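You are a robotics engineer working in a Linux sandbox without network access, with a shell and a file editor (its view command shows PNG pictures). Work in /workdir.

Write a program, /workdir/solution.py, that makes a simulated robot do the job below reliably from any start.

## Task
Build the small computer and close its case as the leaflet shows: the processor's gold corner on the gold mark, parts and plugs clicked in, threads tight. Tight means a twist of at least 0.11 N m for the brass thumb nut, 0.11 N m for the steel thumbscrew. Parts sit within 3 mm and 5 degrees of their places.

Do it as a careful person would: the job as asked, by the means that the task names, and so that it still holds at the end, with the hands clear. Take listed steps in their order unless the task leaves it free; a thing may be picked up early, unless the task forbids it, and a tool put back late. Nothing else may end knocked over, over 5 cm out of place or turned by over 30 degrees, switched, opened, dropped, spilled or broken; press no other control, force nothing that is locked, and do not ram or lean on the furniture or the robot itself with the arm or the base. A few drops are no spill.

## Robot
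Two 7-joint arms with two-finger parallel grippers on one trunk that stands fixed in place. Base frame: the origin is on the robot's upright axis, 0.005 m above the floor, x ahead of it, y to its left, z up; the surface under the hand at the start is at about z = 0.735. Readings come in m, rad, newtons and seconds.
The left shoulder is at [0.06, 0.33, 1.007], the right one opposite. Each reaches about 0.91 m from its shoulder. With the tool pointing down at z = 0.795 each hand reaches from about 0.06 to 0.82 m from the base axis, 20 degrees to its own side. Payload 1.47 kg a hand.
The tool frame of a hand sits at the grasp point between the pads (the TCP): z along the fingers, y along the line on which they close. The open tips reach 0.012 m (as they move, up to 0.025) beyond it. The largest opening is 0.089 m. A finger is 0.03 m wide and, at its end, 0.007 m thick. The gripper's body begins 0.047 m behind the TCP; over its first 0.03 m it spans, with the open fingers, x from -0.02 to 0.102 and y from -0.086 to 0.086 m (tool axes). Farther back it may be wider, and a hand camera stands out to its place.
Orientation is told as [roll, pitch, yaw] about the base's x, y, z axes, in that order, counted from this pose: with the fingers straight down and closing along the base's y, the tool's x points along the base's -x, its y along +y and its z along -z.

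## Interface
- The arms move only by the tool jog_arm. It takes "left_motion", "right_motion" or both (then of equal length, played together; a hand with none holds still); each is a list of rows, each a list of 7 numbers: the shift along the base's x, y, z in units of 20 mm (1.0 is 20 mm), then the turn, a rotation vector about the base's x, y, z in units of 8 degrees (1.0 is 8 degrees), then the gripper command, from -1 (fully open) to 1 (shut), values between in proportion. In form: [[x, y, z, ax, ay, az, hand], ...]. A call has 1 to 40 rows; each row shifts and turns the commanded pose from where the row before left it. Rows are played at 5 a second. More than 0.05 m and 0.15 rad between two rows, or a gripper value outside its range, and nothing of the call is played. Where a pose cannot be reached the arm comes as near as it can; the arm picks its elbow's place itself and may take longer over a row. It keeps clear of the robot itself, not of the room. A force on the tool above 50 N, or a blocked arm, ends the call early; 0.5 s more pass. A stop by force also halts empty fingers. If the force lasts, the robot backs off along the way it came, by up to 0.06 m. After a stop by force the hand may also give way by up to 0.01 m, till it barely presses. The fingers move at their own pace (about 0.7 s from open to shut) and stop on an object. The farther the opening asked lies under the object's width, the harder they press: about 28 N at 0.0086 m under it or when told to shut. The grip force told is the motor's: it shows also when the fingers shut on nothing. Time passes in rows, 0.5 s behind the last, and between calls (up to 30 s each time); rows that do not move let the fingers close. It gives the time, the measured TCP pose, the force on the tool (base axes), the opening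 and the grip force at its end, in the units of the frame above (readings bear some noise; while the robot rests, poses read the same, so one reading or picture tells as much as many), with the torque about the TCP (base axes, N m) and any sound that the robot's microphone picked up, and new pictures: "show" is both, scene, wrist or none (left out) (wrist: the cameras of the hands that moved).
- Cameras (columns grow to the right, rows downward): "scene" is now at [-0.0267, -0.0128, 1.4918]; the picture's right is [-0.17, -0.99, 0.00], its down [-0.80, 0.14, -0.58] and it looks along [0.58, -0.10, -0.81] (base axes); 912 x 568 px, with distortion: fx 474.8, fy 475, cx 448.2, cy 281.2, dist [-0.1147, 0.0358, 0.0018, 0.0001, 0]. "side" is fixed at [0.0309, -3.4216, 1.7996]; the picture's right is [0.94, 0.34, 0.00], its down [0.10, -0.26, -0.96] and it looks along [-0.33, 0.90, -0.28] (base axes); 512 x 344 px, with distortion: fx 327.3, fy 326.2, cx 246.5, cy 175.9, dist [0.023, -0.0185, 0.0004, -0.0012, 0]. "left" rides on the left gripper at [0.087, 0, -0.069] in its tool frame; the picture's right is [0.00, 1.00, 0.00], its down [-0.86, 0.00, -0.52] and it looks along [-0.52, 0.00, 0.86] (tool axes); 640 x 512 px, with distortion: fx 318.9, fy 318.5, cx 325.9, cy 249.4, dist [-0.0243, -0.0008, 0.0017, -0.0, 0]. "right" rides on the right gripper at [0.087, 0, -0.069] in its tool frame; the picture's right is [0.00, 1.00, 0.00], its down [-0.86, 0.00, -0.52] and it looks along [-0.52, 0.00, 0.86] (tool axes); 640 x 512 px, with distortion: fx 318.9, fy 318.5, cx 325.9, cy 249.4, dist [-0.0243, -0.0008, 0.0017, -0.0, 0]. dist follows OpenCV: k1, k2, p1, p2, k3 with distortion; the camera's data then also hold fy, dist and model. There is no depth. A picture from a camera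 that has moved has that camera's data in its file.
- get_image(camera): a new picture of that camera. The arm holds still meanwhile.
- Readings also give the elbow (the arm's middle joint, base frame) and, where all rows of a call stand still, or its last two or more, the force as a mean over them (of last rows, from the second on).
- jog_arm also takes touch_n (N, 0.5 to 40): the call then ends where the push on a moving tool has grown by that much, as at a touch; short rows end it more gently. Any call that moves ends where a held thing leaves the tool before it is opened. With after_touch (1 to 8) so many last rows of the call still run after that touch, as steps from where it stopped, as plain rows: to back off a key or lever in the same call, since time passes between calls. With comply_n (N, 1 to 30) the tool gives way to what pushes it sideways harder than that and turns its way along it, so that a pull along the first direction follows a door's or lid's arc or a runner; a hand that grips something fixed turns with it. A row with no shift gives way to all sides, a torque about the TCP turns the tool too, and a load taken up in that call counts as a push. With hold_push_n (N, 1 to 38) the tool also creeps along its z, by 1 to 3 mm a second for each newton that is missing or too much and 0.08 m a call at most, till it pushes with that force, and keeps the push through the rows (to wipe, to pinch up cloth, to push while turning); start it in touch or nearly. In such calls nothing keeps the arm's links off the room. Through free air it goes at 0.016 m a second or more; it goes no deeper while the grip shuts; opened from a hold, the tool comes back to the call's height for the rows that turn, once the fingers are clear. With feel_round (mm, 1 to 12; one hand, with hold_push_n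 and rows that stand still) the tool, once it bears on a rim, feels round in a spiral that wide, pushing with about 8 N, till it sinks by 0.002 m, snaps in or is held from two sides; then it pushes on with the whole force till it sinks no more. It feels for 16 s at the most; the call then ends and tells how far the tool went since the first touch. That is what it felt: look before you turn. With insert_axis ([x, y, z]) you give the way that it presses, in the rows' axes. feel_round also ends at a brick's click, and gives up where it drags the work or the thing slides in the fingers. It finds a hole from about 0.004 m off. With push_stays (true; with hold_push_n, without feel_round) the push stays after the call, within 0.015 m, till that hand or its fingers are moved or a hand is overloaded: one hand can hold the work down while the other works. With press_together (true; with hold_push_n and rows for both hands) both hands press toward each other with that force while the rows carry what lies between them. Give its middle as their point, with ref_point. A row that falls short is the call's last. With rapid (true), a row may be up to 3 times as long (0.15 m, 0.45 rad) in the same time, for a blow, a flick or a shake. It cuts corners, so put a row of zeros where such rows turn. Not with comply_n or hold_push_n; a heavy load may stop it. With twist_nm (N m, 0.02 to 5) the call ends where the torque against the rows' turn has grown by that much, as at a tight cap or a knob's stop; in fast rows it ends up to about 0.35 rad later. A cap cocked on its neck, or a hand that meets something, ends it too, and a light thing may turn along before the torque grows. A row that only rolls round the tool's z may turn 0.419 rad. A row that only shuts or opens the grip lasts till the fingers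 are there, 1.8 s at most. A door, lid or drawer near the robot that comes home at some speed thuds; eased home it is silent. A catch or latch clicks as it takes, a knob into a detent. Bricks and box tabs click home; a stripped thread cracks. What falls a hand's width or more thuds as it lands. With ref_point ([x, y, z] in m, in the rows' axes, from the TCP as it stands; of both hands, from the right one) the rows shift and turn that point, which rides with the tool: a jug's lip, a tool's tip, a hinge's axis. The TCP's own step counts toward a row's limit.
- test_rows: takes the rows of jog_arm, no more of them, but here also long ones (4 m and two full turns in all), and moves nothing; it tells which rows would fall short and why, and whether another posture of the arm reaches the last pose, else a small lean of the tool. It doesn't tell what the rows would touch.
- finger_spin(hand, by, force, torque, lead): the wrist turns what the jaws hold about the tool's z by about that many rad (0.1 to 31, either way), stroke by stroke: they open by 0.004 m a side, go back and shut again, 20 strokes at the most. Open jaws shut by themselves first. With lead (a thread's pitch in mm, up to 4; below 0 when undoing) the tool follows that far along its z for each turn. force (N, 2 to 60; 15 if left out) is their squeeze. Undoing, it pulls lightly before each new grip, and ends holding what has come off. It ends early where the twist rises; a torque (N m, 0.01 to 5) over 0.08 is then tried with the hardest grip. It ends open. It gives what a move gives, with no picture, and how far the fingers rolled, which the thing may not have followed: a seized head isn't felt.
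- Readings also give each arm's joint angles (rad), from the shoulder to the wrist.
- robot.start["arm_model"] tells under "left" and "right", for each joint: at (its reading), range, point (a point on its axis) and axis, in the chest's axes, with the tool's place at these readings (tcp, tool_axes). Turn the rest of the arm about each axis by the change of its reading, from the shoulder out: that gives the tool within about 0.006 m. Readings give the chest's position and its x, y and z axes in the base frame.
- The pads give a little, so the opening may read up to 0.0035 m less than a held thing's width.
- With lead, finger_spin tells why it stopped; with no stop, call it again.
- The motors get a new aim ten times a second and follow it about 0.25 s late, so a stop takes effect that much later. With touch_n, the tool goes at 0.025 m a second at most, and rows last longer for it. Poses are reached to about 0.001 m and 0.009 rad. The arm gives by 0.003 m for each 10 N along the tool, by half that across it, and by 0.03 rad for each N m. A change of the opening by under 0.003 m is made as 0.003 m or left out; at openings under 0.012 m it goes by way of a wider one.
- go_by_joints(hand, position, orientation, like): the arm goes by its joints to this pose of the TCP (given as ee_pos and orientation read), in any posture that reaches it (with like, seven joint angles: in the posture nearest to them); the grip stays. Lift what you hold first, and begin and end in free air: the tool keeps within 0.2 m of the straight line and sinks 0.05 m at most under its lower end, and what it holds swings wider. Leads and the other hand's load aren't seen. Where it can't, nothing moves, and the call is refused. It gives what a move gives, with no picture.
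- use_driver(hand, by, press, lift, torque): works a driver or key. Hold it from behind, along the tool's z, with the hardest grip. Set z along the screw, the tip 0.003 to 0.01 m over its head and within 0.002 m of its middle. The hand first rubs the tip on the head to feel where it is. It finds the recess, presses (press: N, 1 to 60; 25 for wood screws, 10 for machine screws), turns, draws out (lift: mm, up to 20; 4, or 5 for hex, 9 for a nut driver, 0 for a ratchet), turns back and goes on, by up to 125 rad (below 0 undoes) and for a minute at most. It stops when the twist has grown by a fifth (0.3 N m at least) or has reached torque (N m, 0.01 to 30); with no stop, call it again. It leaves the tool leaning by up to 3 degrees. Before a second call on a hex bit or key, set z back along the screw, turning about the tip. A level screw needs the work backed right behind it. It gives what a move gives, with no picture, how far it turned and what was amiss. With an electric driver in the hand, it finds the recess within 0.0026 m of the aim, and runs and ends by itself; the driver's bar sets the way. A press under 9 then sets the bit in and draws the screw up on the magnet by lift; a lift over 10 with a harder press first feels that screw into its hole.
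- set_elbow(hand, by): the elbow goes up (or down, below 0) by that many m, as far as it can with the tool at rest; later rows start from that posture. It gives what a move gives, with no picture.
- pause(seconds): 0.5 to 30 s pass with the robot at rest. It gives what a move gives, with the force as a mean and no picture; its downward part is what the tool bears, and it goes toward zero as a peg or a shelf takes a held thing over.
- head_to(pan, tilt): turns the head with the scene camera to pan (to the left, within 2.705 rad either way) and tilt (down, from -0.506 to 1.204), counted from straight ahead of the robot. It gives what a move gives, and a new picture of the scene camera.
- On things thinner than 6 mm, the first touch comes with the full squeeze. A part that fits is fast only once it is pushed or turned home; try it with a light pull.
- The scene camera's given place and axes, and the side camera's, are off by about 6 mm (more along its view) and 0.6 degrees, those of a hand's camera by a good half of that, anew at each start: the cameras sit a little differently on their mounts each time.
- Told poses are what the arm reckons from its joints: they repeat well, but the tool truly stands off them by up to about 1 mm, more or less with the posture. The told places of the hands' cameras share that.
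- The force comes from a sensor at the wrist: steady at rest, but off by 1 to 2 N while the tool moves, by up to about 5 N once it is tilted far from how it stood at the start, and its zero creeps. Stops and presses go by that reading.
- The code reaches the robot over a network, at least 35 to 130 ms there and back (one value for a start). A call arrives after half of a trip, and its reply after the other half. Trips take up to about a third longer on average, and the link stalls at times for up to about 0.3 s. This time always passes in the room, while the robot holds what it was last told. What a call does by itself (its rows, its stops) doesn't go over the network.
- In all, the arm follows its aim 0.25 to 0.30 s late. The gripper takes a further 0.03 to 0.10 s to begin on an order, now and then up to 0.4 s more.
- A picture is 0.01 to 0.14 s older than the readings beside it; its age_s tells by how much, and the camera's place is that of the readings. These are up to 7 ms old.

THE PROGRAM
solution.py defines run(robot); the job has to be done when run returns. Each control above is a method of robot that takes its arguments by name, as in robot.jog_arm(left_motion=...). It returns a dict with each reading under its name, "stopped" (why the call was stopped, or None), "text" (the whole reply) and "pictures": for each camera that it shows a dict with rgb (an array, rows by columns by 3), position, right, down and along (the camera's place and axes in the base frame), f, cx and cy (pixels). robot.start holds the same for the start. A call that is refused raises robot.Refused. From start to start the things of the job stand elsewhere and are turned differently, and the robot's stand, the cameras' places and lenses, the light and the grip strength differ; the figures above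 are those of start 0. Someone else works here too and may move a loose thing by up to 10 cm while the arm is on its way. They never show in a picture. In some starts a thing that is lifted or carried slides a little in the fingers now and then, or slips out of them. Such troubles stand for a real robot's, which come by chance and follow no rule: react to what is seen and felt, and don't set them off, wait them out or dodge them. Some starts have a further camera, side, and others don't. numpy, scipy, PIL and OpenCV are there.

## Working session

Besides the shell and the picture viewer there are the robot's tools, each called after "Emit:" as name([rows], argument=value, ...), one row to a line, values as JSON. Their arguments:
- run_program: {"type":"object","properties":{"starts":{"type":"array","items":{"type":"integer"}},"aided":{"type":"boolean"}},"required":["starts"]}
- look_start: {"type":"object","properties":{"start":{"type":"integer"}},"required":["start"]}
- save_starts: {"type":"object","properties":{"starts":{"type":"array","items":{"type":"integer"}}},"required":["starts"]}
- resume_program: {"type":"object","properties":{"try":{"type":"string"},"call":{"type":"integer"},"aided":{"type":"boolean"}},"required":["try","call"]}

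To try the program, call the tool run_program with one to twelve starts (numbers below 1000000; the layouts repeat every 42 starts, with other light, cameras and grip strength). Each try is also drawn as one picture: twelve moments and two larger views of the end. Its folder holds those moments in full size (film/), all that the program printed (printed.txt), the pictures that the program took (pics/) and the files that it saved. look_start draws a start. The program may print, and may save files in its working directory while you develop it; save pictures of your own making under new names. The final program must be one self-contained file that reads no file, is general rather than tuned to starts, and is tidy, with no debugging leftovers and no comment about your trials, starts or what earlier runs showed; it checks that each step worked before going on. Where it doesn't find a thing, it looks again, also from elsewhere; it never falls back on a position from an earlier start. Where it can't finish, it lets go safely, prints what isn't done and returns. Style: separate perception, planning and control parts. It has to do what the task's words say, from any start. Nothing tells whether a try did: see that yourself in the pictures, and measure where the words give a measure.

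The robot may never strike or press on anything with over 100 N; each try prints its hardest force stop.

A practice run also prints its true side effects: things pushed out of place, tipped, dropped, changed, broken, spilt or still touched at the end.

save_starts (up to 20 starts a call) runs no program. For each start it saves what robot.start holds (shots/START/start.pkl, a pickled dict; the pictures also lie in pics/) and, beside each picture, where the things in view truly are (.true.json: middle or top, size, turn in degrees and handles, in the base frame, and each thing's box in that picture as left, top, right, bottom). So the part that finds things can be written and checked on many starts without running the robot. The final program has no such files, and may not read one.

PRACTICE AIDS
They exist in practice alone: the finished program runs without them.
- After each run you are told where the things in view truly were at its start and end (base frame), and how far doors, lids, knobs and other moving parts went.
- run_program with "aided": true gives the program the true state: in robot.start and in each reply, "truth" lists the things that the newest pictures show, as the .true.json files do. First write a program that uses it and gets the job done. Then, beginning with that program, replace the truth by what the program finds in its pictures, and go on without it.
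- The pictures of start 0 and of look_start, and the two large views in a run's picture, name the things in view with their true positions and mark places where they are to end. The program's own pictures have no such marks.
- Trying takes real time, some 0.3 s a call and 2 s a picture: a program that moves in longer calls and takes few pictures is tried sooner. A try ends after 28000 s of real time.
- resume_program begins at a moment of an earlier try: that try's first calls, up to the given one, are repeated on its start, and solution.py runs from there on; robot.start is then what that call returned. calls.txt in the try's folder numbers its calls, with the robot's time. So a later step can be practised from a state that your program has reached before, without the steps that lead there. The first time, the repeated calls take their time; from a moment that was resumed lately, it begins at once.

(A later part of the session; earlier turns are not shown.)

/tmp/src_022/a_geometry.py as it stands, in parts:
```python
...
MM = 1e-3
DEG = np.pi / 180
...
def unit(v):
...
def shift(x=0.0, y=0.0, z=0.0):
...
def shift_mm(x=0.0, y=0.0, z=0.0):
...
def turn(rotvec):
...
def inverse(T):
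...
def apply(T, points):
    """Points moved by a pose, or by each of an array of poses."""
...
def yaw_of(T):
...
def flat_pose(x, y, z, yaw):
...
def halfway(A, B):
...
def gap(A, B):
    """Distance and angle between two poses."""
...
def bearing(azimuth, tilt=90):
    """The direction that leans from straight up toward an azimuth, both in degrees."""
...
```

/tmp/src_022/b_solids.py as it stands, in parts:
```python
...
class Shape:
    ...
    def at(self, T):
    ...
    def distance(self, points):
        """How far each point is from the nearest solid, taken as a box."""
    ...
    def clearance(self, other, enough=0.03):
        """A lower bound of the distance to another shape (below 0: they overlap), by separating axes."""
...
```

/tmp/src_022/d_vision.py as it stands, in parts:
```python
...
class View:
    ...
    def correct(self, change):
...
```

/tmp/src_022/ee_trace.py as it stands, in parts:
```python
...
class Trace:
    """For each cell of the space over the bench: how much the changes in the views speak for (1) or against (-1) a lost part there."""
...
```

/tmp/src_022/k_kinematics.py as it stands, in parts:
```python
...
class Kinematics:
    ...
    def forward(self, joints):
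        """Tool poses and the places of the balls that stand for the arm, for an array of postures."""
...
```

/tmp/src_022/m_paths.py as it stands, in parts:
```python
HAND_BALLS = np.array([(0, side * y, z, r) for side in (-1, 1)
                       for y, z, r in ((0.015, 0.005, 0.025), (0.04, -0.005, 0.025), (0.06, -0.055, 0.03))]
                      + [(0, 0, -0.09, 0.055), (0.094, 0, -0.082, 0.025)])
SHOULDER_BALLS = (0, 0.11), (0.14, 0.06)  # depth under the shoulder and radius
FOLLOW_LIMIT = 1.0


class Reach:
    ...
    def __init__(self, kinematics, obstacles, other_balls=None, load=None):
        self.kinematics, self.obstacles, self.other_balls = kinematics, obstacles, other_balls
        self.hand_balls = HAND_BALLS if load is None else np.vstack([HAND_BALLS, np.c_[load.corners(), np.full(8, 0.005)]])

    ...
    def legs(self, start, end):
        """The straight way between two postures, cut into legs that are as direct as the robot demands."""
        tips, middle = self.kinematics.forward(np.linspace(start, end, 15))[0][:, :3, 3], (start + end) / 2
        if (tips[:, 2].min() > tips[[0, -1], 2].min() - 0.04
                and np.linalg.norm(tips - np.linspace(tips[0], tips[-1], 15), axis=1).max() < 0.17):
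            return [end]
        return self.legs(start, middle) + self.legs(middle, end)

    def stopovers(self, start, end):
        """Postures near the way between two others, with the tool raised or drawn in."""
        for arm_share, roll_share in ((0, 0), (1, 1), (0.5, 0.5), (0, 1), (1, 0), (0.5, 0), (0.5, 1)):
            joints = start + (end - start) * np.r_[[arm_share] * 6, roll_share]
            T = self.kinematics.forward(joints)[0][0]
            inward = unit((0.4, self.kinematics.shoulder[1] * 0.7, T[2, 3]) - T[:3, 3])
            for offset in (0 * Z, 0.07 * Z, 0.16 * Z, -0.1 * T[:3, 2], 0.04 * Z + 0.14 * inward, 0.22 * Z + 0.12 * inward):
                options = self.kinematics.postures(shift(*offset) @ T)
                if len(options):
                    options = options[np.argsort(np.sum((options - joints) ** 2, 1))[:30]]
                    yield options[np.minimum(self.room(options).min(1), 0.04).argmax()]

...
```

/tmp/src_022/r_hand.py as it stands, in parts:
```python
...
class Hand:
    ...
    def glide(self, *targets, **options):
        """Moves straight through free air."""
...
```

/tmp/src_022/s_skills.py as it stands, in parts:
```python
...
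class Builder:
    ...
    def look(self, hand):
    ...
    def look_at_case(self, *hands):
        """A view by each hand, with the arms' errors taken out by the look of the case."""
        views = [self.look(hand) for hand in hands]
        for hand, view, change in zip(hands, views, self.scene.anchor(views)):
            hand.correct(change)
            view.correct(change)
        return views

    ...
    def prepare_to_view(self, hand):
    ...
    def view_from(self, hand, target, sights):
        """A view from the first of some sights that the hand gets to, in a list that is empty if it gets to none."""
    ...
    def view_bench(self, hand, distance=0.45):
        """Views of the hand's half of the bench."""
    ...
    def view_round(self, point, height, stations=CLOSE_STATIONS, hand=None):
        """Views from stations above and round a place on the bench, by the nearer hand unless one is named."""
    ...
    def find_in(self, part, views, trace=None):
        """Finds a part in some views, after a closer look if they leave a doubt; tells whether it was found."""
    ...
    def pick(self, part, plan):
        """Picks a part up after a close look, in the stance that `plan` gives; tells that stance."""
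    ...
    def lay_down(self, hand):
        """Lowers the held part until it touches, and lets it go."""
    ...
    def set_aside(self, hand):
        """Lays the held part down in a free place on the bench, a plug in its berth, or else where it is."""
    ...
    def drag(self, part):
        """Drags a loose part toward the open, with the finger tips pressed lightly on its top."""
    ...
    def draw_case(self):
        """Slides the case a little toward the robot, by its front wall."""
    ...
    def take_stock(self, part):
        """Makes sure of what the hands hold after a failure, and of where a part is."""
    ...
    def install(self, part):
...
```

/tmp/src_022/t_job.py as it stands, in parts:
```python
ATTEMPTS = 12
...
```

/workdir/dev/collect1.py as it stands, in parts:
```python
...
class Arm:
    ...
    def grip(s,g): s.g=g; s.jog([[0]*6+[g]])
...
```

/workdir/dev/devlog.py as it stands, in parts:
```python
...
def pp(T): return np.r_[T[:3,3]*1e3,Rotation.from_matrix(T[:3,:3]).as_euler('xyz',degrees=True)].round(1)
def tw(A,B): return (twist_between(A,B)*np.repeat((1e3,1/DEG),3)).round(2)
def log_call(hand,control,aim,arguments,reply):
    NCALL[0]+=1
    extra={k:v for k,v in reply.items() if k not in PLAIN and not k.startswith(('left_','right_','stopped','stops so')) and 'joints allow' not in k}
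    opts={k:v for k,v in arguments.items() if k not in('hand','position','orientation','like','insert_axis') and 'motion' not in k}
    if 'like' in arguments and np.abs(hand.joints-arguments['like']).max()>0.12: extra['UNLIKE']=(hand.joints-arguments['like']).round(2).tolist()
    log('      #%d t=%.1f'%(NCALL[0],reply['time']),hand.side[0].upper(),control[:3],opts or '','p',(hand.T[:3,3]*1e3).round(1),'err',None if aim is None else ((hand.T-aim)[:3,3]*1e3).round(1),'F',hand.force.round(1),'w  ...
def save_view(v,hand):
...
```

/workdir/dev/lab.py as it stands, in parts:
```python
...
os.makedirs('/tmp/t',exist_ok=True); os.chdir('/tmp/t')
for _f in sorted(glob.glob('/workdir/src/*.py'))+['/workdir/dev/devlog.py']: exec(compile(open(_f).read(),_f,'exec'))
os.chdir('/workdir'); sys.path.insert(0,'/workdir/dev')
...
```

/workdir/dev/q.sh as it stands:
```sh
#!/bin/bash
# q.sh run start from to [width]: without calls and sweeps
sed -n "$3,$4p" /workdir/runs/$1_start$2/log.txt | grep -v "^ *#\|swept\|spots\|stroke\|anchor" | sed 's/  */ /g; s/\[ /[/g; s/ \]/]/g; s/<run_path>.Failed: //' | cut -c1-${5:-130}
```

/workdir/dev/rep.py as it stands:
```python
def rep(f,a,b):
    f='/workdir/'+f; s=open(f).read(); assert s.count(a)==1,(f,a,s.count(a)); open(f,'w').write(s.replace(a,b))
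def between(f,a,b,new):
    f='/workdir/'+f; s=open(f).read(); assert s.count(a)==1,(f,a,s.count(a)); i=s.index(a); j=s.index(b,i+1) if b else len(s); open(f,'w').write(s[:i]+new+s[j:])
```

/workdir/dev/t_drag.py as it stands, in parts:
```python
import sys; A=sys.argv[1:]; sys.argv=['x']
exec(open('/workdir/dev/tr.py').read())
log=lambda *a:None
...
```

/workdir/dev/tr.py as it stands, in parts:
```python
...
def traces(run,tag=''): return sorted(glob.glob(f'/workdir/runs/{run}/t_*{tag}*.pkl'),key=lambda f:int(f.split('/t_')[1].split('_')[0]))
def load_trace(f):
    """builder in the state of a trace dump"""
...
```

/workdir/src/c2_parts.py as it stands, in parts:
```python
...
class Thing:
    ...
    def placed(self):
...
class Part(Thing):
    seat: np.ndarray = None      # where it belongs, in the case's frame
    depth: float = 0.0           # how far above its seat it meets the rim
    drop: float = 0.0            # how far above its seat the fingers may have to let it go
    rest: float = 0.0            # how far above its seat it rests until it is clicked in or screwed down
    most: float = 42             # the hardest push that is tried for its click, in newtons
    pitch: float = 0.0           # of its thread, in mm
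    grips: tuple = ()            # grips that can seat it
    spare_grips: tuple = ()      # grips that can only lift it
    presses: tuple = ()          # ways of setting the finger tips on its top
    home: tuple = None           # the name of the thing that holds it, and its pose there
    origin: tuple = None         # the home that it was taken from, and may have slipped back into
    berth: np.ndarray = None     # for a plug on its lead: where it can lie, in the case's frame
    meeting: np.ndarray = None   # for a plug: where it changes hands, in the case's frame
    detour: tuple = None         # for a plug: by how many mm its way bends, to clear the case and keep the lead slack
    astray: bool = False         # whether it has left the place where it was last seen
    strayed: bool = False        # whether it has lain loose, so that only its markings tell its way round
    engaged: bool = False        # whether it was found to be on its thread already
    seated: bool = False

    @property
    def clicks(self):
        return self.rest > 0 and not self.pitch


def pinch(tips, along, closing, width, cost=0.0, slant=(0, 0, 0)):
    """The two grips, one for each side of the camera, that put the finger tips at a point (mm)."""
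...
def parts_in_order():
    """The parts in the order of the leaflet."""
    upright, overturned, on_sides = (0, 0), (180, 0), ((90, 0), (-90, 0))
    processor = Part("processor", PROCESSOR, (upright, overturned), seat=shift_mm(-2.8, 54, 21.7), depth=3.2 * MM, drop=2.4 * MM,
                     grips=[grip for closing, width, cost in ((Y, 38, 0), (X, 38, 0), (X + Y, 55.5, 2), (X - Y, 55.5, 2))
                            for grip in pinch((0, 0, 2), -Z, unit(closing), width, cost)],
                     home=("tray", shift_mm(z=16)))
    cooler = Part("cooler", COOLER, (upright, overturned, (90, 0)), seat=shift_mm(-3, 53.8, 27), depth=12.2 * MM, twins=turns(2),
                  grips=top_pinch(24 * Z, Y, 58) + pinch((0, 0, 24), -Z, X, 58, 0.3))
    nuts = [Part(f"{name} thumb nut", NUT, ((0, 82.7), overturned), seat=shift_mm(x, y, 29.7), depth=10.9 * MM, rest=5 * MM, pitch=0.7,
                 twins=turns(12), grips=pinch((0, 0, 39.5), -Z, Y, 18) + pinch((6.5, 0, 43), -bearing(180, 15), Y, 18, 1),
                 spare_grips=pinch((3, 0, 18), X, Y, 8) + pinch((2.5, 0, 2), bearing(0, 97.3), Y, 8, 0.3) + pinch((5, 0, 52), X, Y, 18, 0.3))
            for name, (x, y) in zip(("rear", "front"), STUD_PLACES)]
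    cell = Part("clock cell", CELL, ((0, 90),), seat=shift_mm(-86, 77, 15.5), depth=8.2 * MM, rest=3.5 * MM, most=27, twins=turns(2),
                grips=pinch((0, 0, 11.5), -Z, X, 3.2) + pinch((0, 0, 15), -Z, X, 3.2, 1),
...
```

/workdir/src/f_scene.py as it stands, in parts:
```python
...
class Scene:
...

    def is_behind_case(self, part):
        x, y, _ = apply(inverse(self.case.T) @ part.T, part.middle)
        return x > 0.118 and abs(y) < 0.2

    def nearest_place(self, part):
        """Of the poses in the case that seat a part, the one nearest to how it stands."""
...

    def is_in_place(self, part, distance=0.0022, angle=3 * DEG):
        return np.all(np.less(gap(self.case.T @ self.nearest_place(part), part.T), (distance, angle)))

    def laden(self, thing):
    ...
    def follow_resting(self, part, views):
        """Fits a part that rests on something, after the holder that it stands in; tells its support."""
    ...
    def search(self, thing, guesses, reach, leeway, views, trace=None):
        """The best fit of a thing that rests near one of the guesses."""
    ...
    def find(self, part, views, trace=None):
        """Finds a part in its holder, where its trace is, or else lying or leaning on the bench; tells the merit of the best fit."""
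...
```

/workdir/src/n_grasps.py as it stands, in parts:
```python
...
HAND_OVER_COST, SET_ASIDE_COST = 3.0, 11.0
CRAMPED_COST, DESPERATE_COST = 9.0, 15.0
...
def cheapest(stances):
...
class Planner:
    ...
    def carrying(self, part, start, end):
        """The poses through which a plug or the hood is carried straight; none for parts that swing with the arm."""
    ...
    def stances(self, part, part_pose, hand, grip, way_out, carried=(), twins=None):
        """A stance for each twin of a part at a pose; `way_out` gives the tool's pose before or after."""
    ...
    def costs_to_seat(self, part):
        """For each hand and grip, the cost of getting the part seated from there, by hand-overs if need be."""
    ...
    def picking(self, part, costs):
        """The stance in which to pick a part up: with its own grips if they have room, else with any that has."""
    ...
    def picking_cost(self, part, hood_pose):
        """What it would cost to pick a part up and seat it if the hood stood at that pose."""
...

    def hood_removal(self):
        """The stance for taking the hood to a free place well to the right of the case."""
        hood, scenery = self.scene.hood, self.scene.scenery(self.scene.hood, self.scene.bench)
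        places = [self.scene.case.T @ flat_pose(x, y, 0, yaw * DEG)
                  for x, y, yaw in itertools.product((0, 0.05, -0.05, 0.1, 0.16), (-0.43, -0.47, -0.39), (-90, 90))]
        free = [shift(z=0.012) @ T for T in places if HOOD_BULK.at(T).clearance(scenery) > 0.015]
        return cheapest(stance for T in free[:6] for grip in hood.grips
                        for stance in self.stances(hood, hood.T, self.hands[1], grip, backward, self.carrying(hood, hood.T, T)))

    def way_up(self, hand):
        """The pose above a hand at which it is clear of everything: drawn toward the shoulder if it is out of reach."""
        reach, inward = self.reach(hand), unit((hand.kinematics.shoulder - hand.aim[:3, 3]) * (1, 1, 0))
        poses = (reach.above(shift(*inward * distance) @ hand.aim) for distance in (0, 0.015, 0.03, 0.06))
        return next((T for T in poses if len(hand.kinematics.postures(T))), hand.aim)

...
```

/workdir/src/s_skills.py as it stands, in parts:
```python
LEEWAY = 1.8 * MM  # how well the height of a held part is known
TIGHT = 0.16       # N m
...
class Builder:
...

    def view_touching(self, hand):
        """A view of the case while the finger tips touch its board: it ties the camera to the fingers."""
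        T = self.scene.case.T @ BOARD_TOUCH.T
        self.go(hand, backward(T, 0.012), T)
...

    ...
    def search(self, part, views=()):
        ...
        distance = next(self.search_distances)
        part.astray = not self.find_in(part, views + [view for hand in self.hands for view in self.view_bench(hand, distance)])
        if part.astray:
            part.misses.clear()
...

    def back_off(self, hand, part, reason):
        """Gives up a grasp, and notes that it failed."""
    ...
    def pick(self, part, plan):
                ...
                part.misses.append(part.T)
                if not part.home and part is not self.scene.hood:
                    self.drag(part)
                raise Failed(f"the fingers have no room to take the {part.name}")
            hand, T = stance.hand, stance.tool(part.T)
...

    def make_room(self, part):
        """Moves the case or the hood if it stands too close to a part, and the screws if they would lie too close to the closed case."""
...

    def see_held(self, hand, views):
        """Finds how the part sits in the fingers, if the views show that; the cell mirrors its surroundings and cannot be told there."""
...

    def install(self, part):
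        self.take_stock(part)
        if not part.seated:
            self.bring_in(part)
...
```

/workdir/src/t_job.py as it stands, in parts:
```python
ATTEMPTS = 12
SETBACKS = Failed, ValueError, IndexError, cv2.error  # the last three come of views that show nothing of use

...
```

```bash
cd /workdir && dev/q.sh 022 42 160 215; echo; dev/q.sh 022 53 1060 1150; echo;  dev/q.sh 022 42 1165 1250 110
```

```text
 follow cooler near 0.56 far 0.56 c 0.74 n 282 moved [0.38 -1.21 -0.26 0.03 -0.01 -0.09]
 seat cost 0.03 open 75.9 [560. -7.2 807. 180. 0.2 -103.7]
 watch 
 follow cooler near 0.37 far 0.38 c 0.66 n 606 moved [1.94 1.02 1.71 -0.37 -1.68 -0.42]
 over seat [1.09 1.16 18.65 -1.77 -0.53 0.68]
 down? [0.35 0.17 3.09 -0.05 -0.02 0.12]
 wiggled 0.6 [0.37 0.29 2.8 0.06 -0.42 -0.12] [-0.03 0.19 0.05]
 wiggled 1.2 [0.15 0.34 2.7 0.06 -0.42 -0.12] [-0.05 0.22 0.09]
 wiggled 1.8 [0.57 0.33 2.6 0.06 -0.42 -0.12] [-0.02 0.23 0.03]
 wiggled 2.6 [0.25 0.27 2.6 -0.05 -0.42 -0.12] [-0.06 0.2 0.1]
FAILED the cooler did not go into its seat
PART cooler cpu 62
 seat cost 0.03 open 75.9 [558.6 -9.2 808.6 -179.6 -1.5 75.9]
 watch 
 follow cooler near 0.53 far 0.53 c 0.65 n 727 moved [-1.72 -0.87 2.76 0.36 1.29 0.33]
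 over seat [-0.92 -0.54 17.69 0.98 0.56 -0.59]

 seat cost 0.64 open 17.1 [488.2 -41.7 800.1 180. 21.8 -7.6]
 watch 
 follow data plug near 0.31 far 0.36 c 0.40 n 231 moved [-0.94 -0.65 -0.63 -0.81 -5.58 3.27]
 over seat [-2.72 -0.02 17.32 -1.97 5.72 -2.64]
 follow data plug near 0.44 far 0.45 c 0.42 n 226 moved [-0.31 -0.09 0.45 -0.12 0.71 0.16]
 over seat [-0.57 0.23 17.43 -0.14 -0.44 -0.24]
 down? [-0.19 0.13 14.48 -0.07 0.25 0.13]
 wiggled 0.6 [0.06 0.04 14.6 0.1 -0.03 -0.44] [0.17 0.24 -0.03]
 wiggled 1.2 [0.08 -0.71 14.61 -0.05 -0.21 -0.5] [0.05 0.16 -0.02]
 wiggled 1.8 [-0.02 -0.19 14.3 0.05 -0.03 -0.02] [0.05 0.17 -0.03]
 wiggled 2.6 [0.9 1.24 13.9 0.33 -0.13 -0.1] [0.13 0.19 -0.03]
FAILED the data plug did not go into its seat
PART data plug cpu 107
 seat cost 0.64 open 17.1 [488.1 -42.7 799.9 -177.9 16.9 -4.1]
 watch 
 follow data plug near 0.35 far 0.40 c 0.46 n 227 moved [-1.1 0.01 0.48 -0.71 -4.92 0.51]
 over seat [-3.24 -0.4 16.37 -0.74 4.76 -0.29]
 follow data plug near 0.41 far 0.42 c 0.49 n 228 moved [-1.26 -0.01 1.47 -0. -1.87 0.1]
 over seat [-2.23 -0.27 15.61 -0.25 1.7 -0.16]
 down? [0.37 -0.11 11.58 0.27 -0.27 -0.12]
 wiggled 0.6 [0.41 -0. 11.45 -0.15 0.1 -0.16] [0.11 0.12 -0.03]
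 wiggled 1.2 [0.36 -0.01 11.35 -0.15 0.16 -0.16] [0.13 0.11 -0.05]
 wiggled 1.8 [0.44 -0.21 11.35 -0.15 0.1 -0.27] [0.12 0.1 -0.05]
 wiggled 2.6 [0.15 -0.39 11.06 -0.21 0.1 -0.26] [0.08 0.12 -0.06]
FAILED the data plug did not go into its seat
PART data plug cpu 109
 seat cost 0.64 open 17.1 [489.2 -42.8 801.8 -177.2 10.1 -3.7]
 watch 
 follow data plug near 0.36 far 0.45 c 0.40 n 206 moved [-3.85 -0.12 6.63 1.23 8. -0.33]
 over seat [-0.58 0.73 12.78 1.48 -7.84 -0.5]
 follow data plug near 0.50 far 0.53 c 0.45 n 195 moved [0.36 -0.24 -0.14 -0.16 0.03 0.09]
 over seat [-0.3 -0.22 16.74 -0.54 0.07 -0.12]
 down? [0.07 0.4 6.94 -0.1 -0.01 -0.09]

 watch 
 follow power plug near 0.44 far 0.44 c 0.70 n 282 moved [-0.22 0.22 1.24 0.36 -0.97 -0.27]
 over seat [0.03 -0.01 17.07 -0.17 -1.12 0.27]
 down? [1.11 -1.35 8.11 0.29 -0.32 -0.02]
 wiggled 0.6 [-1.49 1.57 5.37 -0.16 0.2 -0.24] [0.02 -0.1 -0.11]
 pressed 7 [0.1 0.6 6.9] [-0.02 -0.11 -0.08] sank 0.0 over floor 7.5 False
 pressed 12 [0.7 -1.4 11.2] [-0.05 -0.15 -0.09] sank -0.0 over floor 7.5 False
 pressed 17 [-0.2 0.6 16.7] [-0.01 -0.15 -0.08] sank 0.0 over floor 7.5 False
 pressed 22 [-0.9 0.8 22.9] [0.07 -0.13 -0.08] sank 0.1 over floor 7.4 False
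 wiggled 1.2 [-1.63 0.29 5.25 -0.39 0.49 -0.3] [-0.02 0. -0.07]
 pressed 7 [0.8 -0.6 6.] [-0.03 0. -0.06] sank 0.0 over floor 7.2 False
 pressed 12 [-0.8 0.6 13.] [0.09 0.18 -0.08] sank -0.0 over floor 7.2 False
 pressed 17 [1.6 -1. 15.3] [0.01 0.14 -0.06] sank 0.1 over floor 7.1 False
 pressed 22 [0.8 -0.4 21.6] [0.05 0.17 -0.14] sank 0.4 over floor 6.7 False
 FELT power plug [-3.74 0.67 4.54 -1.18 0.79 -1.02]
 pressed 7 [1. -1.7 5.1] [-0.11 -0.11 -0.12] sank 0.1 over floor 5.9 False
 pressed 12 [0.9 -0.3 11.7] [0. 0.07 -0.11] sank 0.1 over floor 5.8 False
 pressed 17 [-0.7 0.7 17.5] [0.08 0.22 -0.13] sank -0.0 over floor 5.8 False
 pressed 22 [1.3 -0.6 21.4] [0.04 0.15 -0.28] sank 0.2 over floor 5.6 False
 pressed 27 [-0.1 -1.1 26.5] [0.02 0.11 -0.25] sank 0.6 over floor 5.0 False
 pressed 32 [1.1 -0.7 30.8] [0.04 0.11 -0.23] sank 0.4 over floor 4.6 False
 pressed 37 [3. -2.9 32.4] [-0.01 0.05 0.02] sank 2.3 over floor 2.3 False
 pressed 37 [-0.7 0.6 36.6] [0.08 0.02 0.01] sank 0.1 over floor 2.2 False
 pressed 42 [1.6 -2.1 39.8] [-0.03 -0.12 -0.05] sank 1.3 over floor 0.9 False
 pressed 42 [1.2 -0.6 40.2] [0.02 -0.06 -0.06] sank 1.7 over floor -0.8 False
 follow power plug near 0.35 far 0.36 c 0.72 n 236 moved [1.64 0.24 -0.01 0.23 5.41 -0.62]
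FAILED the power plug did not click in
PART power plug cpu 108
 seat cost 1.40 open 16.8 [554.3 -110.8 786.7 -179.3 2.9 164.6]
 watch 
 follow power plug near 0.43 far 0.44 c 0.71 n 301 moved [2.24 -0.1 -0.27 0.07 4. 0.64]
 over seat [-6.25 1.78 11.8 0.31 4.93 -0.75]
 follow power plug near 0.42 far 0.33 c 0.75 n 301 moved [-0.92 -0.07 -0.02 -0.33 -1.26 0.29]
 over seat [-1.56 1.17 11.75 0.41 -0.15 -0.41]
 down? [-0.17 0.22 6.13 -0.16 0.03 -0.]
 pressed 7 [2. -2.5 4.7] [-0.06 -0.1 -0.03] sank 0.5 over floor 7.6 False
 pressed 12 [1. -0.2 10.1] [-0.07 -0.11 -0.03] sank 0.9 over floor 6.7 False
 pressed 17 [0.2 -0.7 17.3] [-0.01 -0.01 0.01] sank 0.4 over floor 6.3 False
 pressed 22 [0.6 0. 19.5] [-0.08 -0.09 0.05] sank 1.3 over floor 5.0 False
 pressed 22 [-0.5 0.4 22.3] [-0.1 -0.11 0.] sank 0.2 over floor 4.8 False
```

```bash
cd /workdir && python - <<'E'
exec(open('/workdir/dev/rep.py').read())
f='src/m_paths.py'
rep(f,'''        self.hand_balls = HAND_BALLS if load''','''        self.most_sway = np.pi if load is None else LOADED_SWAY
        self.hand_balls = HAND_BALLS if load''')
rep(f,'FOLLOW_LIMIT = 1.0\n','FOLLOW_LIMIT = 1.0  # rad that a joint may turn while the tool goes straight from one pose to the next\nLOADED_SWAY = 0.07  # rad that a loaded tool may stray from the shortest turn; beyond that the robot picks a way of its own\n')
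between(f,'        tips, middle = self.kinematics.forward(np.linspace(start, end, 15))','    def stopovers','''        tools, middle = self.kinematics.forward(np.linspace(start, end, 15))[0], (start + end) / 2
        tips = tools[:, :3, 3]
        if (tips[:, 2].min() > tips[[0, -1], 2].min() - 0.04 and gap(tools[7], halfway(tools[0], tools[-1]))[1] <= self.most_sway
                and np.linalg.norm(tips - np.linspace(tips[0], tips[-1], 15), axis=1).max() < 0.17):
            return [end]
        return self.legs(start, middle) + self.legs(middle, end)

''')
f='src/f_scene.py'
rep(f,'''    def is_in_place(self, part, distance=0.0022, angle=3 * DEG):
        return np.all(np.less(gap(self.case.T @ self.nearest_place(part), part.T), (distance, angle)))
''','''    def is_in_place(self, part, distance=0.002, angle=3 * DEG):
        return np.all(np.less(gap(self.case.T @ self.nearest_place(part), part.T), (distance + part.size / 100, angle)))
''')
f='src/s_skills.py'
rep(f,'''        views = [self.look(hand) for hand in hands]
        for hand, view, change''','''        for hand in hands:
            hand.correct(inverse(hand.error))
        views = [self.look(hand) for hand in hands]
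        for hand, view, change''')
f='dev/devlog.py'
rep(f,"extra or '')","extra or '',*(['q',hand.joints] if 'like' in arguments else []))")
E
grep -h "UNLIKE" runs/022_*/log.txt | grep -v "held thing" | sed 's/  */ /g' | cut -c1-220 | head -20; grep -c REFUSED runs/022_*/log.txt | tr '\n' ' '; cat dev/dry.sh dev/t_dry.py
```

```text
 #13 t=25.2 L go_ p [405.9 -47.1 964.7] err [ 0.3 -0.8 0.3] F [-0.2 0. 0.3] w 0.0 {'UNLIKE': [-0.2, -0.01, 0.21, -0.0, -0.02, 0.01, 0.01]}
 #15 t=28.1 L go_ p [431.3 14.8 997.4] err [ 0.4 -0.2 -0.2] F [-0.1 0.2 0.2] w 0.0 {'UNLIKE': [0.13, -0.01, -0.13, 0.0, -0.01, -0.0, 0.01]}
 #16 t=30.6 L go_ p [538.2 99.9 976.1] err [ 0.1 0.1 -0.1] F [-0.1 -0.3 0.3] w 0.0 {'UNLIKE': [0.2, -0.01, -0.2, 0.0, -0.02, -0.01, 0.01]}
 #92 t=203.4 L go_ p [ 521.1 23.7 1087.6] err [ 0.3 -0.5 0.7] F [-0.2 0. 0.3] w 0.0 {'UNLIKE': [-0.49, 0.01, 0.49, -0.0, 0.01, 0.0, -0.01]}
 #108 t=225.1 L go_ p [ 410.9 -105.2 1087.2] err [0.6 1. 0.3] F [-0.2 0.2 -0.1] w 0.0 {'UNLIKE': [-0.17, -0.0, 0.18, -0.0, -0.02, 0.01, 0.01]}
 #110 t=227.4 L go_ p [ 544.7 41.4 1087.2] err [-0.5 -0.9 0.3] F [-0.1 0. 0.1] w 0.0 {'UNLIKE': [-0.15, 0.0, 0.16, -0.0, -0.0, 0.0, 0.01]}
 #512 t=1023.6 L go_ p [ 460.9 -20.9 1087.2] err [0. 1.1 0.3] F [-0.1 0.1 0.4] w 0.0 {'UNLIKE': [-0.12, 0.0, 0.12, -0.0, 0.0, 0.0, -0.0]}
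 #817 t=1495.8 R go_ p [ 550.3 -52.9 1087.1] err [-1. -0.1 0.2] F [ 0. 0.4 -0.2] w 0.0 {'UNLIKE': [0.15, -0.01, -0.16, 0.01, 0.01, -0.01, -0.01]}
 #1018 t=1826.5 L go_ p [ 546.4 87.7 1087.2] err [0. 0.7 0.3] F [-0.6 0.2 0.3] w 0.0 {'UNLIKE': [0.15, -0.0, -0.14, -0.0, -0.0, 0.0, 0.0]}
 #1062 t=1898.5 L go_ p [ 430.6 -68.1 1087.2] err [ 0.3 -0.2 0.3] F [-0.3 0. 0.8] w 0.0 {'UNLIKE': [-0.11, -0.0, 0.12, -0.0, -0.01, 0.0, 0.01]}
 #1064 t=1901.7 L go_ p [ 565.6 81. 1087.1] err [0.4 0.4 0.2] F [-0.4 0.2 0.8] w 0.0 {'UNLIKE': [0.38, -0.0, -0.39, 0.0, 0.01, -0.0, -0.0]}
 #1359 t=2525.9 L go_ p [449. 157.5 983.8] err [-0.2 -0.4 0. ] F [-0.4 0.8 0.9] w 0.0 {'UNLIKE': [0.25, -0.01, -0.26, -0.0, 0.02, 0.01, -0.02]}
 #15 t=27.0 L go_ p [ 381.8 -57.6 1001.6] err [ 0.8 0.3 -0.4] F [0.1 0.3 0.2] w 0.0 {'UNLIKE': [-0.19, 0.0, 0.18, 0.0, 0.01, -0.0, -0.01]}
 #22 t=36.7 L go_ p [463. 25.7 982.6] err [ 0.2 -0.1 -0.5] F [ 0.5 0. -0.3] w 0.0 {'UNLIKE': [-0.12, 0.0, 0.12, 0.0, 0.02, -0.0, -0.01]}
 #97 t=207.9 L go_ p [ 513.3 -17.4 1092.8] err [ 0.6 1.6 -0.5] F [ 0.5 0.3 -0.8] w 0.0 {'UNLIKE': [-0.16, -0.01, 0.16, 0.01, -0.01, -0.0, 0.0]}
 #110 t=224.9 L go_ p [467.3 73.7 903.2] err [-0.5 -0.2 -0. ] F [ 0.4 -0.2 -2. ] w 58.0 {'UNLIKE': [-0.12, 0.0, 0.13, -0.0, -0.01, 0.01, 0.01]}
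 #275 t=561.0 L go_ p [ 459.5 -19.6 1093.2] err [-0.1 0.7 -0.1] F [ 0.9 -0.3 -0.3] w 0.0 {'UNLIKE': [-0.15, -0.0, 0.15, 0.0, 0.01, -0.0, -0.0]}
 #719 t=1270.0 R go_ p [ 253.4 201.3 1072.7] err [-0.6 0.1 -0. ] F [1.6 0.4 1.8] w 0.0 {'UNLIKE': [-0.26, -0.0, 0.26, 0.0, 0.0, -0.01, 0.0]}
 #1036 t=1801.7 L go_ p [ 415.8 -34.1 1093. ] err [ 0.3 -0.7 -0.3] F [0.4 0.1 0.6] w 0.0 {'UNLIKE': [0.15, 0.0, -0.14, -0.0, -0.01, -0.0, 0.01]}
 #1065 t=1850.8 L go_ p [551.9 59.6 960.3] err [-0. -0.3 -0.7] F [ 0.6 0.2 -0.2] w 0.0 {'UNLIKE': [0.16, -0.0, -0.15, 0.0, 0.01, 0.0, 0.0]}
runs/022_start42/log.txt:4 runs/022_start43/log.txt:0 runs/022_start44/log.txt:2 runs/022_start45/log.txt:1 runs/022_start46/log.txt:0 runs/022_start47/log.txt:0 runs/022_start48/log.txt:1 runs/022_start49/log.txt:2 runs/022_start50/log.txt:0 runs/022_start51/log.txt:7 runs/022_start52/log.txt:10 runs/022_start53/log.txt:1 #!/bin/bash
cd /workdir; export OMP_NUM_THREADS=1 OPENBLAS_NUM_THREADS=1
python3 dev/t_dry.py "$@" 2>&1 | tee /tmp/dry_$1.out | grep -vE "^      #|over seat|down\?|clicked|pressed|started|centre by|RESULT|watch $|FELT|top at|cpu" | sed 's/\[[^]]*\]//g' | tr -d '\n' | sed 's/PART/\n/g; s/== /\n==/g; s/  */ /g' | grep -E "==|pick|FAILED|GAVEUP" | cut -c1-${W:-400}
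exec(open('/workdir/dev/lab.py').read()); exec(open('/workdir/dev/fake.py').read())
RUNS={int(r.split('start')[1].split('/')[0]):r.split('/')[1] for r in sorted(glob.glob('runs/*/found.pkl'))}
for i in [int(a) for a in sys.argv[1:] if a.isdigit()]: print('== start',i); dry(i,None,[a for a in sys.argv[1:] if not a.isdigit()])
```

```bash
cd /workdir && python - <<'E'
exec(open('/workdir/dev/rep.py').read())
f='src/s_skills.py'
between(f,'    def make_room(self, part):','    def see_held','''    def locate(self, part):
        """Makes sure of where a part lies, and draws the case off it if it is caught behind that."""
        hood = self.scene.hood
        if part.T is None or part.astray:
            self.search(part)
        if self.scene.is_behind_case(part) and not (self.case_drawn or hood.seated):
            if self.planner.picking_cost(part, hood.T) > DESPERATE_COST:
                self.draw_case()

    def move_hood_from(self, part):
        """Moves the hood if it stands over a part or too close to it."""
        planner, hood = self.planner, self.scene.hood
        if not hood.seated and HOOD_BULK.at(hood.T).distance(part.centre) < 0.12:
            if planner.picking_cost(part, hood.T) > max(CRAMPED_COST - 1, planner.picking_cost(part, shift(y=-1) @ hood.T) + 1):
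                stance = self.pick(hood, lambda: planner.hood_removal(part))
                stance.hand.glide(*stance.later, pace=0.08)
                self.lay_down(stance.hand)

    def move_from_case(self, screw):
        """Sets a screw aside if it would be hard to get at beside the closed case."""
        planner, hood = self.planner, self.scene.hood
        now, later = (planner.picking_cost(screw, T) for T in (hood.T, self.scene.case.T @ hood.seat))
        if later > SET_ASIDE_COST + 1 and now <= later + 1 or later > max(CRAMPED_COST, now + 1):
            any_grip = dict.fromkeys(planner.costs_to_seat(screw), 0)
            self.set_aside(self.pick(screw, lambda: planner.picking(screw, any_grip)).hand)

    def make_room(self, part):
        """Clears the way to a part. Before the hood goes on, that is tried for the screws."""
        if part is not self.scene.hood:
            self.locate(part)
            self.move_hood_from(part)
        elif part.attempts <= ATTEMPTS - 4:
            for screw in self.scene.parts[-2:]:
                self.locate(screw)
                self.move_from_case(screw)

''')
rep(f,'''    def install(self, part):
        self.take_stock(part)''','''    def install(self, part):
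        part.attempts += 1
        self.take_stock(part)''')
rep(f,'LEEWAY = 1.8 * MM','ATTEMPTS = 12\nLEEWAY = 1.8 * MM')
rep('src/t_job.py','ATTEMPTS = 12\n','')
rep('src/c2_parts.py','    seated: bool = False\n','    attempts: int = 0\n    seated: bool = False\n')
rep(f,'''    def view_touching(self, hand):''','''    def view_under_hood(self, hand):
        """Views into the open side of the hood, while that stands on the bench."""
        T = self.scene.hood.T
        sights = [(bearing(yaw_of(T) / DEG, tilt), distance, [-Z, T[:3, 1], -T[:3, 1]]) for tilt in (55, 40) for distance in (0.32, 0.42)]
        return [view for y in (-0.09, 0.09) if not self.scene.hood.seated for view in self.view_from(hand, apply(T, (0.05, y, 0)), sights)]

    def view_touching(self, hand):''')
rep(f,'''        part.astray = not self.find_in(part, views + [view for hand in self.hands for view in self.view_bench(hand, distance)])
''','''        views += [view for hand in self.hands for view in self.view_bench(hand, distance) + self.view_under_hood(hand)]
        part.astray = not self.find_in(part, views)
''')
rep(f,'''                if not part.home and part is not self.scene.hood:
                    self.drag(part)
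''','''                if not part.home and part is not self.scene.hood and self.confirm_neighbours(part):
                    self.drag(part)
''')
rep(f,'''    def back_off(self, hand, part, reason):''','''    def confirm_neighbours(self, part):
        """Looks whether the loose parts beside a part lie where they were seen; those that do not are forgotten."""
        near = [other for other in self.scene.loose_parts() if other is not part and other.placed.distance(part.centre) < part.size + 0.03]
        views = near and self.view_round(part.centre, 0.28 + part.size)
        for other in near:
            if self.scene.follow_resting(other, views) < 0.35 or other.placed.clearance(part.placed) < -0.004:
                other.T = None
        return all(other.T is not None for other in near)

    def back_off(self, hand, part, reason):''')
f='src/f_scene.py'
rep(f,'''    def is_behind_case(self, part):''','''    def loose_parts(self):
        return [part for part in self.parts if part.T is not None and not part.home and part is not self.hood]

    def is_behind_case(self, part):''')
f='src/n_grasps.py'
between(f,'    def hood_removal(self):','    def way_up','''    def hood_removal(self, part):
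        """The stance for taking the hood to a free place right of the case, away from a part."""
        hood, scenery = self.scene.hood, self.scene.scenery(self.scene.hood, self.scene.bench)
        places = [self.scene.case.T @ flat_pose(x, y, 0, yaw * DEG)
                  for x, y, yaw in itertools.product((0, 0.05, -0.05, 0.1, 0.16), (-0.43, -0.47, -0.39, -0.32), (-90, 90))]
        free = [shift(z=0.012) @ T for T in places if HOOD_BULK.at(T).clearance(scenery) > 0.015]
        free.sort(key=lambda T: -min(HOOD_BULK.at(T).distance(part.centre), 0.1))
        return cheapest(stance for T in free[:8] for grip in hood.grips
                        for stance in self.stances(hood, hood.T, self.hands[1], grip, backward, self.carrying(hood, hood.T, T)))

''')
E
cat > /tmp/t51.py <<'E'
exec(open('/workdir/dev/tr.py').read())
f=traces('022_start51','hood')[0]; B,S,p,V,pairs,former=load_trace(f)
tr=Trace(p,former,pairs,S.bench.placed,S.scenery(p)); print(S.find(p,V,tr),p.centre)
print(S.find(p,V),p.centre, apply(inverse(S.case.T),p.centre))
P=B.planner; t=time.time()
print([P.picking_cost(p,T) for T in (S.hood.T,S.case.T@S.hood.seat)],time.time()-t)
st=P.hood_removal(p); print(st and (st.cost,pp(inverse(S.case.T)@st.later[-1])),time.time()-t)
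log=lambda *a:None
for h in B.hands:
    B.prepare_to_view(h); print(h.side,len(B.view_under_hood(h)),pp(h.T),time.time()-t)
f=traces('022_start45','processor')[0]; B,S,p,V,pairs,former=load_trace(f); P=B.planner
tr=Trace(p,former,pairs,S.bench.placed,S.scenery(p)); print(S.find(p,V,tr),tw(S.case.T@p.seat,p.T))
for T in (p.T,S.case.T@p.seat@turn(Z*np.pi/2),S.case.T@p.seat@turn(Z*np.pi/4),S.case.T@p.seat@turn(Z*np.pi)):
    p.T=T; c=P.costs_to_seat(p); st=P.picking(p,c); print(np.array(list(c.values())), st and (st.cost,st.hand.side,st.grip.width,pp(st.grip.T)))
E
OMP_NUM_THREADS=1 python /tmp/t51.py 2>&1 | cut -c1-220
```

```text
  trace [([462, -422], 0.18), ([432, -254], 0.11), ([426, -230], 0.1)]
  swept [([469, -424], 0.16), ([472, -431], 0.12), ([446, -237], 0.12), ([449, -238], 0.11)]
search right thumbscrew (0.29 s0.36 c0.47 p0.05 n279 [ 470. -426.  752.]) (0.23 s0.29 c0.43 p0.11 n214 [ 471. -427.  760.]) (0.20 s0.29 c0.38 p0.01 n172 [ 472. -430.  758.])
  swept [([468, -422], 0.15), ([469, -425], 0.15), ([469, -424], 0.15), ([471, -428], 0.14)]
search right thumbscrew (0.30 s0.41 c0.43 p0.01 n229 [ 472. -430.  751.]) (0.26 s0.35 c0.41 p0.09 n366 [ 471. -427.  761.]) (0.25 s0.33 c0.42 p0.08 n216 [ 471. -428.  759.])
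    settle right thumbscrew 0.36 0.40 [-0.22  0.47 -0.03 -0.   -0.   -0.02] [-1.57  1.54  3.22  0.63  2.81 -0.1 ]
0.2854478140946203 [ 0.47 -0.43  0.75]
  spots [([689, -196], 0.27), ([683, 165], 0.25), ([302, 281], 0.25), ([732, -230], 0.24), ([762, -194], 0.23), ([722, -193], 0.21), ([269, 31], 0.2), ([182, 488], 0.2), ([470, -428], 0.2), ([224, 258], 0.19)]
  swept [([474, -434], 0.25), ([222, 258], 0.19), ([182, 474], 0.14), ([674, 174], 0.13)]
search right thumbscrew (0.35 s0.46 c0.46 p0.00 n231 [ 475. -434.  739.]) (0.22 s0.27 c0.70 p0.00 n65 [222. 258. 741.])
  swept [([219, 257], 0.22), ([675, 173], 0.17), ([475, -438], 0.15), ([172, 490], 0.13)]
search right thumbscrew (0.27 s0.38 c0.39 p0.00 n172 [ 476. -437.  737.]) (0.26 s0.35 c0.70 p0.00 n58 [219. 257. 739.]) (0.25 s0.31 c0.73 p0.00 n61 [674. 173. 739.])
  swept [([473, -430], 0.1), ([719, -242], 0.08), ([677, 163], 0.08), ([217, 258], 0.07)]
search right thumbscrew (0.33 s0.41 c0.51 p0.00 n251 [ 472. -429.  741.]) (0.17 s0.20 c0.59 p0.00 n98 [678. 164. 742.]) (0.08 s0.18 c0.49 p0.00 n45 [ 719. -242.  741.])
  swept [([473, -430], 0.16), ([474, -433], 0.13), ([472, -429], 0.13), ([470, -425], 0.11)]
search right thumbscrew (0.37 s0.47 c0.49 p0.00 n204 [ 475. -434.  736.]) (0.32 s0.42 c0.47 p0.00 n332 [ 472. -430.  746.]) (0.31 s0.38 c0.50 p0.00 n148 [ 473. -431.  734.])
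  swept [([472, -430], 0.15), ([473, -433], 0.13), ([469, -422], 0.13), ([469, -425], 0.11)]
search right thumbscrew (0.37 s0.46 c0.51 p0.00 n271 [ 474. -431.  737.]) (0.37 s0.46 c0.50 p0.00 n197 [ 474. -434.  737.]) (0.34 s0.44 c0.47 p0.00 n189 [ 470. -424.  738.])
  swept [([473, -431], 0.15), ([474, -434], 0.12), ([476, -431], 0.12), ([469, -425], 0.1)]
search right thumbscrew (0.34 s0.43 c0.49 p0.00 n180 [ 475. -435.  736.]) (0.33 s0.43 c0.46 p0.00 n342 [ 473. -430.  746.]) (0.23 s0.35 c0.36 p0.00 n157 [ 476. -432.  736.])
    settle right thumbscrew 0.47 0.52 [ 0.01  0.02  0.    0.08 -0.    0.  ] [ 2.37  0.01 -0.95  0.27 -0.17 -0.  ]
0.354255085072769 [ 0.47 -0.43  0.74] [-0.12 -0.36  0.01]
[inf, 5.204962129268976] 18.310964345932007
(1.0056185418572854, array([ 153.6, -330. ,  165.1,  180. ,  -21.8,    0. ])) 19.55797243118286
left 2 [ 450.8 -324.7  901.6  180.    31.9  130.5] 19.70041584968567
right 2 [ 450.8 -324.8  901.6  180.    31.9  130.5] 19.740257501602173
0.9554628776000539 [ 10.59 -16.64   0.64  -4.82  -5.05  38.63]
[0.04 0.04 0.19 0.19 0.29 0.24 0.24 0.24 0.03 0.03 0.18 0.18 0.23 0.22 0.22 0.39] (17.040494909326195, 'right', 0.04, array([ -0. ,  -5.2,  23.7, 180. ,  18.1,  90. ]))
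[0.04 0.04 0.19 0.19 0.29 0.24 0.24 0.24 0.03 0.03 0.18 0.18 0.23 0.22 0.22 0.39] None
[0.04 0.04 0.19 0.19 0.29 0.24 0.24 0.24 0.03 0.03 0.18 0.18 0.23 0.22 0.22 0.39] (2.440214858101989, 'right', 0.0555, array([  0. ,   0. ,  23.8, 180. ,   0. , -45. ]))
[0.04 0.04 0.19 0.19 0.29 0.24 0.24 0.24 0.03 0.03 0.18 0.18 0.23 0.22 0.22 0.39] None
```

```bash
cd /workdir && python - <<'E'
exec(open('/workdir/dev/rep.py').read())
f='src/c2_parts.py'
rep(f,'''                            for grip in pinch((0, 0, 2), -Z, unit(closing), width, cost)],
                     home=("tray", shift_mm(z=16)))''','''                            for grip in pinch((0, 0, 2), -Z, unit(closing), width, cost)] + pinch((11, 0, 6.2), -bearing(180, 20), Y, 38, 3),
                     home=("tray", shift_mm(z=16)))''')
E
sed -i '2,9d' /tmp/t51.py; sed -i '2,3d' /tmp/t51.py; cat > /tmp/t51.py <<'E'
exec(open('/workdir/dev/tr.py').read()); log=lambda *a:None
for f in traces('022_start45','processor')[:4]:
    B,S,p,V,pairs,former=load_trace(f); P=B.planner
    tr=Trace(p,former,pairs,S.bench.placed,S.scenery(p)); print(S.find(p,V,tr),tw(S.case.T@p.seat,p.T)); c=P.costs_to_seat(p); st=P.picking(p,c); print(st and (st.cost,st.hand.side,st.grip.width,pp(st.grip.T)))
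for T in (S.case.T@p.seat@turn(Z*np.pi/2),S.case.T@p.seat@turn(Z*np.pi)):
    p.T=T; c=P.costs_to_seat(p); st=P.picking(p,c); print(st and (st.cost,st.hand.side,st.grip.width,pp(st.grip.T)))
E
OMP_NUM_THREADS=1 python /tmp/t51.py 2>&1 | cut -c1-220; (dev/dry.sh 8 > /tmp/d8.txt; tail -1 /tmp/dry_8.out) & (dev/dry.sh 14 > /tmp/d14.txt;  tail -1 /tmp/dry_14.out); wait; cat /tmp/d8.txt; grep -c "FAILED\|GAVEUP" /tmp/d14.txt
```

```text
0.9554628776000539 [ 10.59 -16.64   0.64  -4.82  -5.05  38.63]
(17.040494909326195, 'right', 0.04, array([ -0. ,  -5.2,  23.7, 180. ,  18.1,  90. ]))
0.8089251863159981 [-3.14  2.18  0.74  0.2   0.76 44.79]
(2.444101792487076, 'right', 0.0555, array([  0. ,   0. ,  23.8, 180. ,   0. , -45. ]))
0.9164506586354908 [ 2.44 -2.98 -0.13 -1.36 -1.28 44.08]
(2.476623208956945, 'right', 0.0555, array([  0. ,   0. ,  23.8, 180. ,   0. , -45. ]))
0.7799458270651913 [-1.78  3.14 -0.85 -0.87 -0.44 44.64]
None
(3.814106522585025, 'right', 0.038, array([   2.7,    0. ,   28.9, -180. ,   20. , -180. ]))
(4.064019671931623, 'right', 0.038, array([  2.7,   0. ,  28.9, 180. , -20. ,   0. ]))
calls 614 time 1132.2000000000385
calls 588 time 1102.6000000000354
==start 8views 18
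 processor pick right 1 cost 0.04 width 38.0 open 55.9 seat cost 0.02 open 55.9 
 cooler pick left 0 cost 0.04 width 58.0 open 75.9 seat cost 0.02 open 75.9 
 rear thumb nut pick left 5 cost 5.00 width 8.0 open 25.9 hand over 3 cost 4.94 + 0.46 seat cost 1.09 open 35.9 stroke 1 True turned 1.60 F M stroke 2 True turned 1.60 F M 
 front thumb nut pick right 10 cost 9.91 width 48.8 open 66.7 hand over 4 cost 6.38 + 0.64 hand over 1 cost 3.51 + 0.47 seat cost 0.76 open 35.9 stroke 1 True turned 1.60 F M stroke 2 True turned 1.60 F M 
 clock cell pick right 1 cost 0.04 width 3.2 open 21.1 seat cost 0.03 open 21.1 
 heat sink pick left 3 cost 0.05 width 32.0 open 49.9 seat cost 0.02 open 49.9 
 left memory module pick left 5 cost 2.55 width 6.8 open 15.6 seat cost 1.42 open 13.0 
 right memory module pick left 5 cost 2.98 width 6.8 open 24.7 seat cost 2.47 open 11.1 
 sound card pick left 3 cost 1.78 width 1.6 open 19.5 seat cost 0.09 open 19.5 
 network card pick left 3 cost 1.79 width 1.6 open 19.5 seat cost 0.09 open 19.5 
 case fan pick left 7 cost 3.96 width 60.0 open 77.9 hand over 5 cost 3.94 + 0.61 seat cost 0.64 open 68.8 
 data plug pick right 6 cost 6.51 width 15.7 open 19.9 hand over 1 cost 3.81 + 0.49 seat cost 0.64 open 17.1 
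 power plug pick right 6 cost 7.73 width 29.3 open 42.0 hand over 5 cost 5.29 + 1.11 seat cost 1.39 open 16.8 
 rear disk pick left 1 cost 0.26 width 7.0 open 24.9 seat cost 0.24 open 24.9 
 middle disk pick left 0 cost 0.25 width 7.0 open 24.9 seat cost 0.23 open 19.7 
 front disk pick left 0 cost 0.24 width 7.0 open 24.9 seat cost 0.23 open 19.7 
 hood pick right 2 cost 1.92 width 17.4 open 35.3 seat cost 0.11 open 35.3 
 left thumbscrew pick right 17 cost 5.24 width 3.5 open 21.4 hand over 7 cost 5.26 + 0.93 seat cost 1.38 open 35.9 stroke 1 True turned 1.60 F M stroke 2 True turned 1.60 F M 
 right thumbscrew pick left 17 cost 5.16 width 3.5 open 21.4 hand over 7 cost 5.18 + 0.95 seat cost 1.30 open 35.9 stroke 1 True turned 1.60 F M stroke 2 True turned 1.60 F M calls 614 time 1132.2000000000385
1
```

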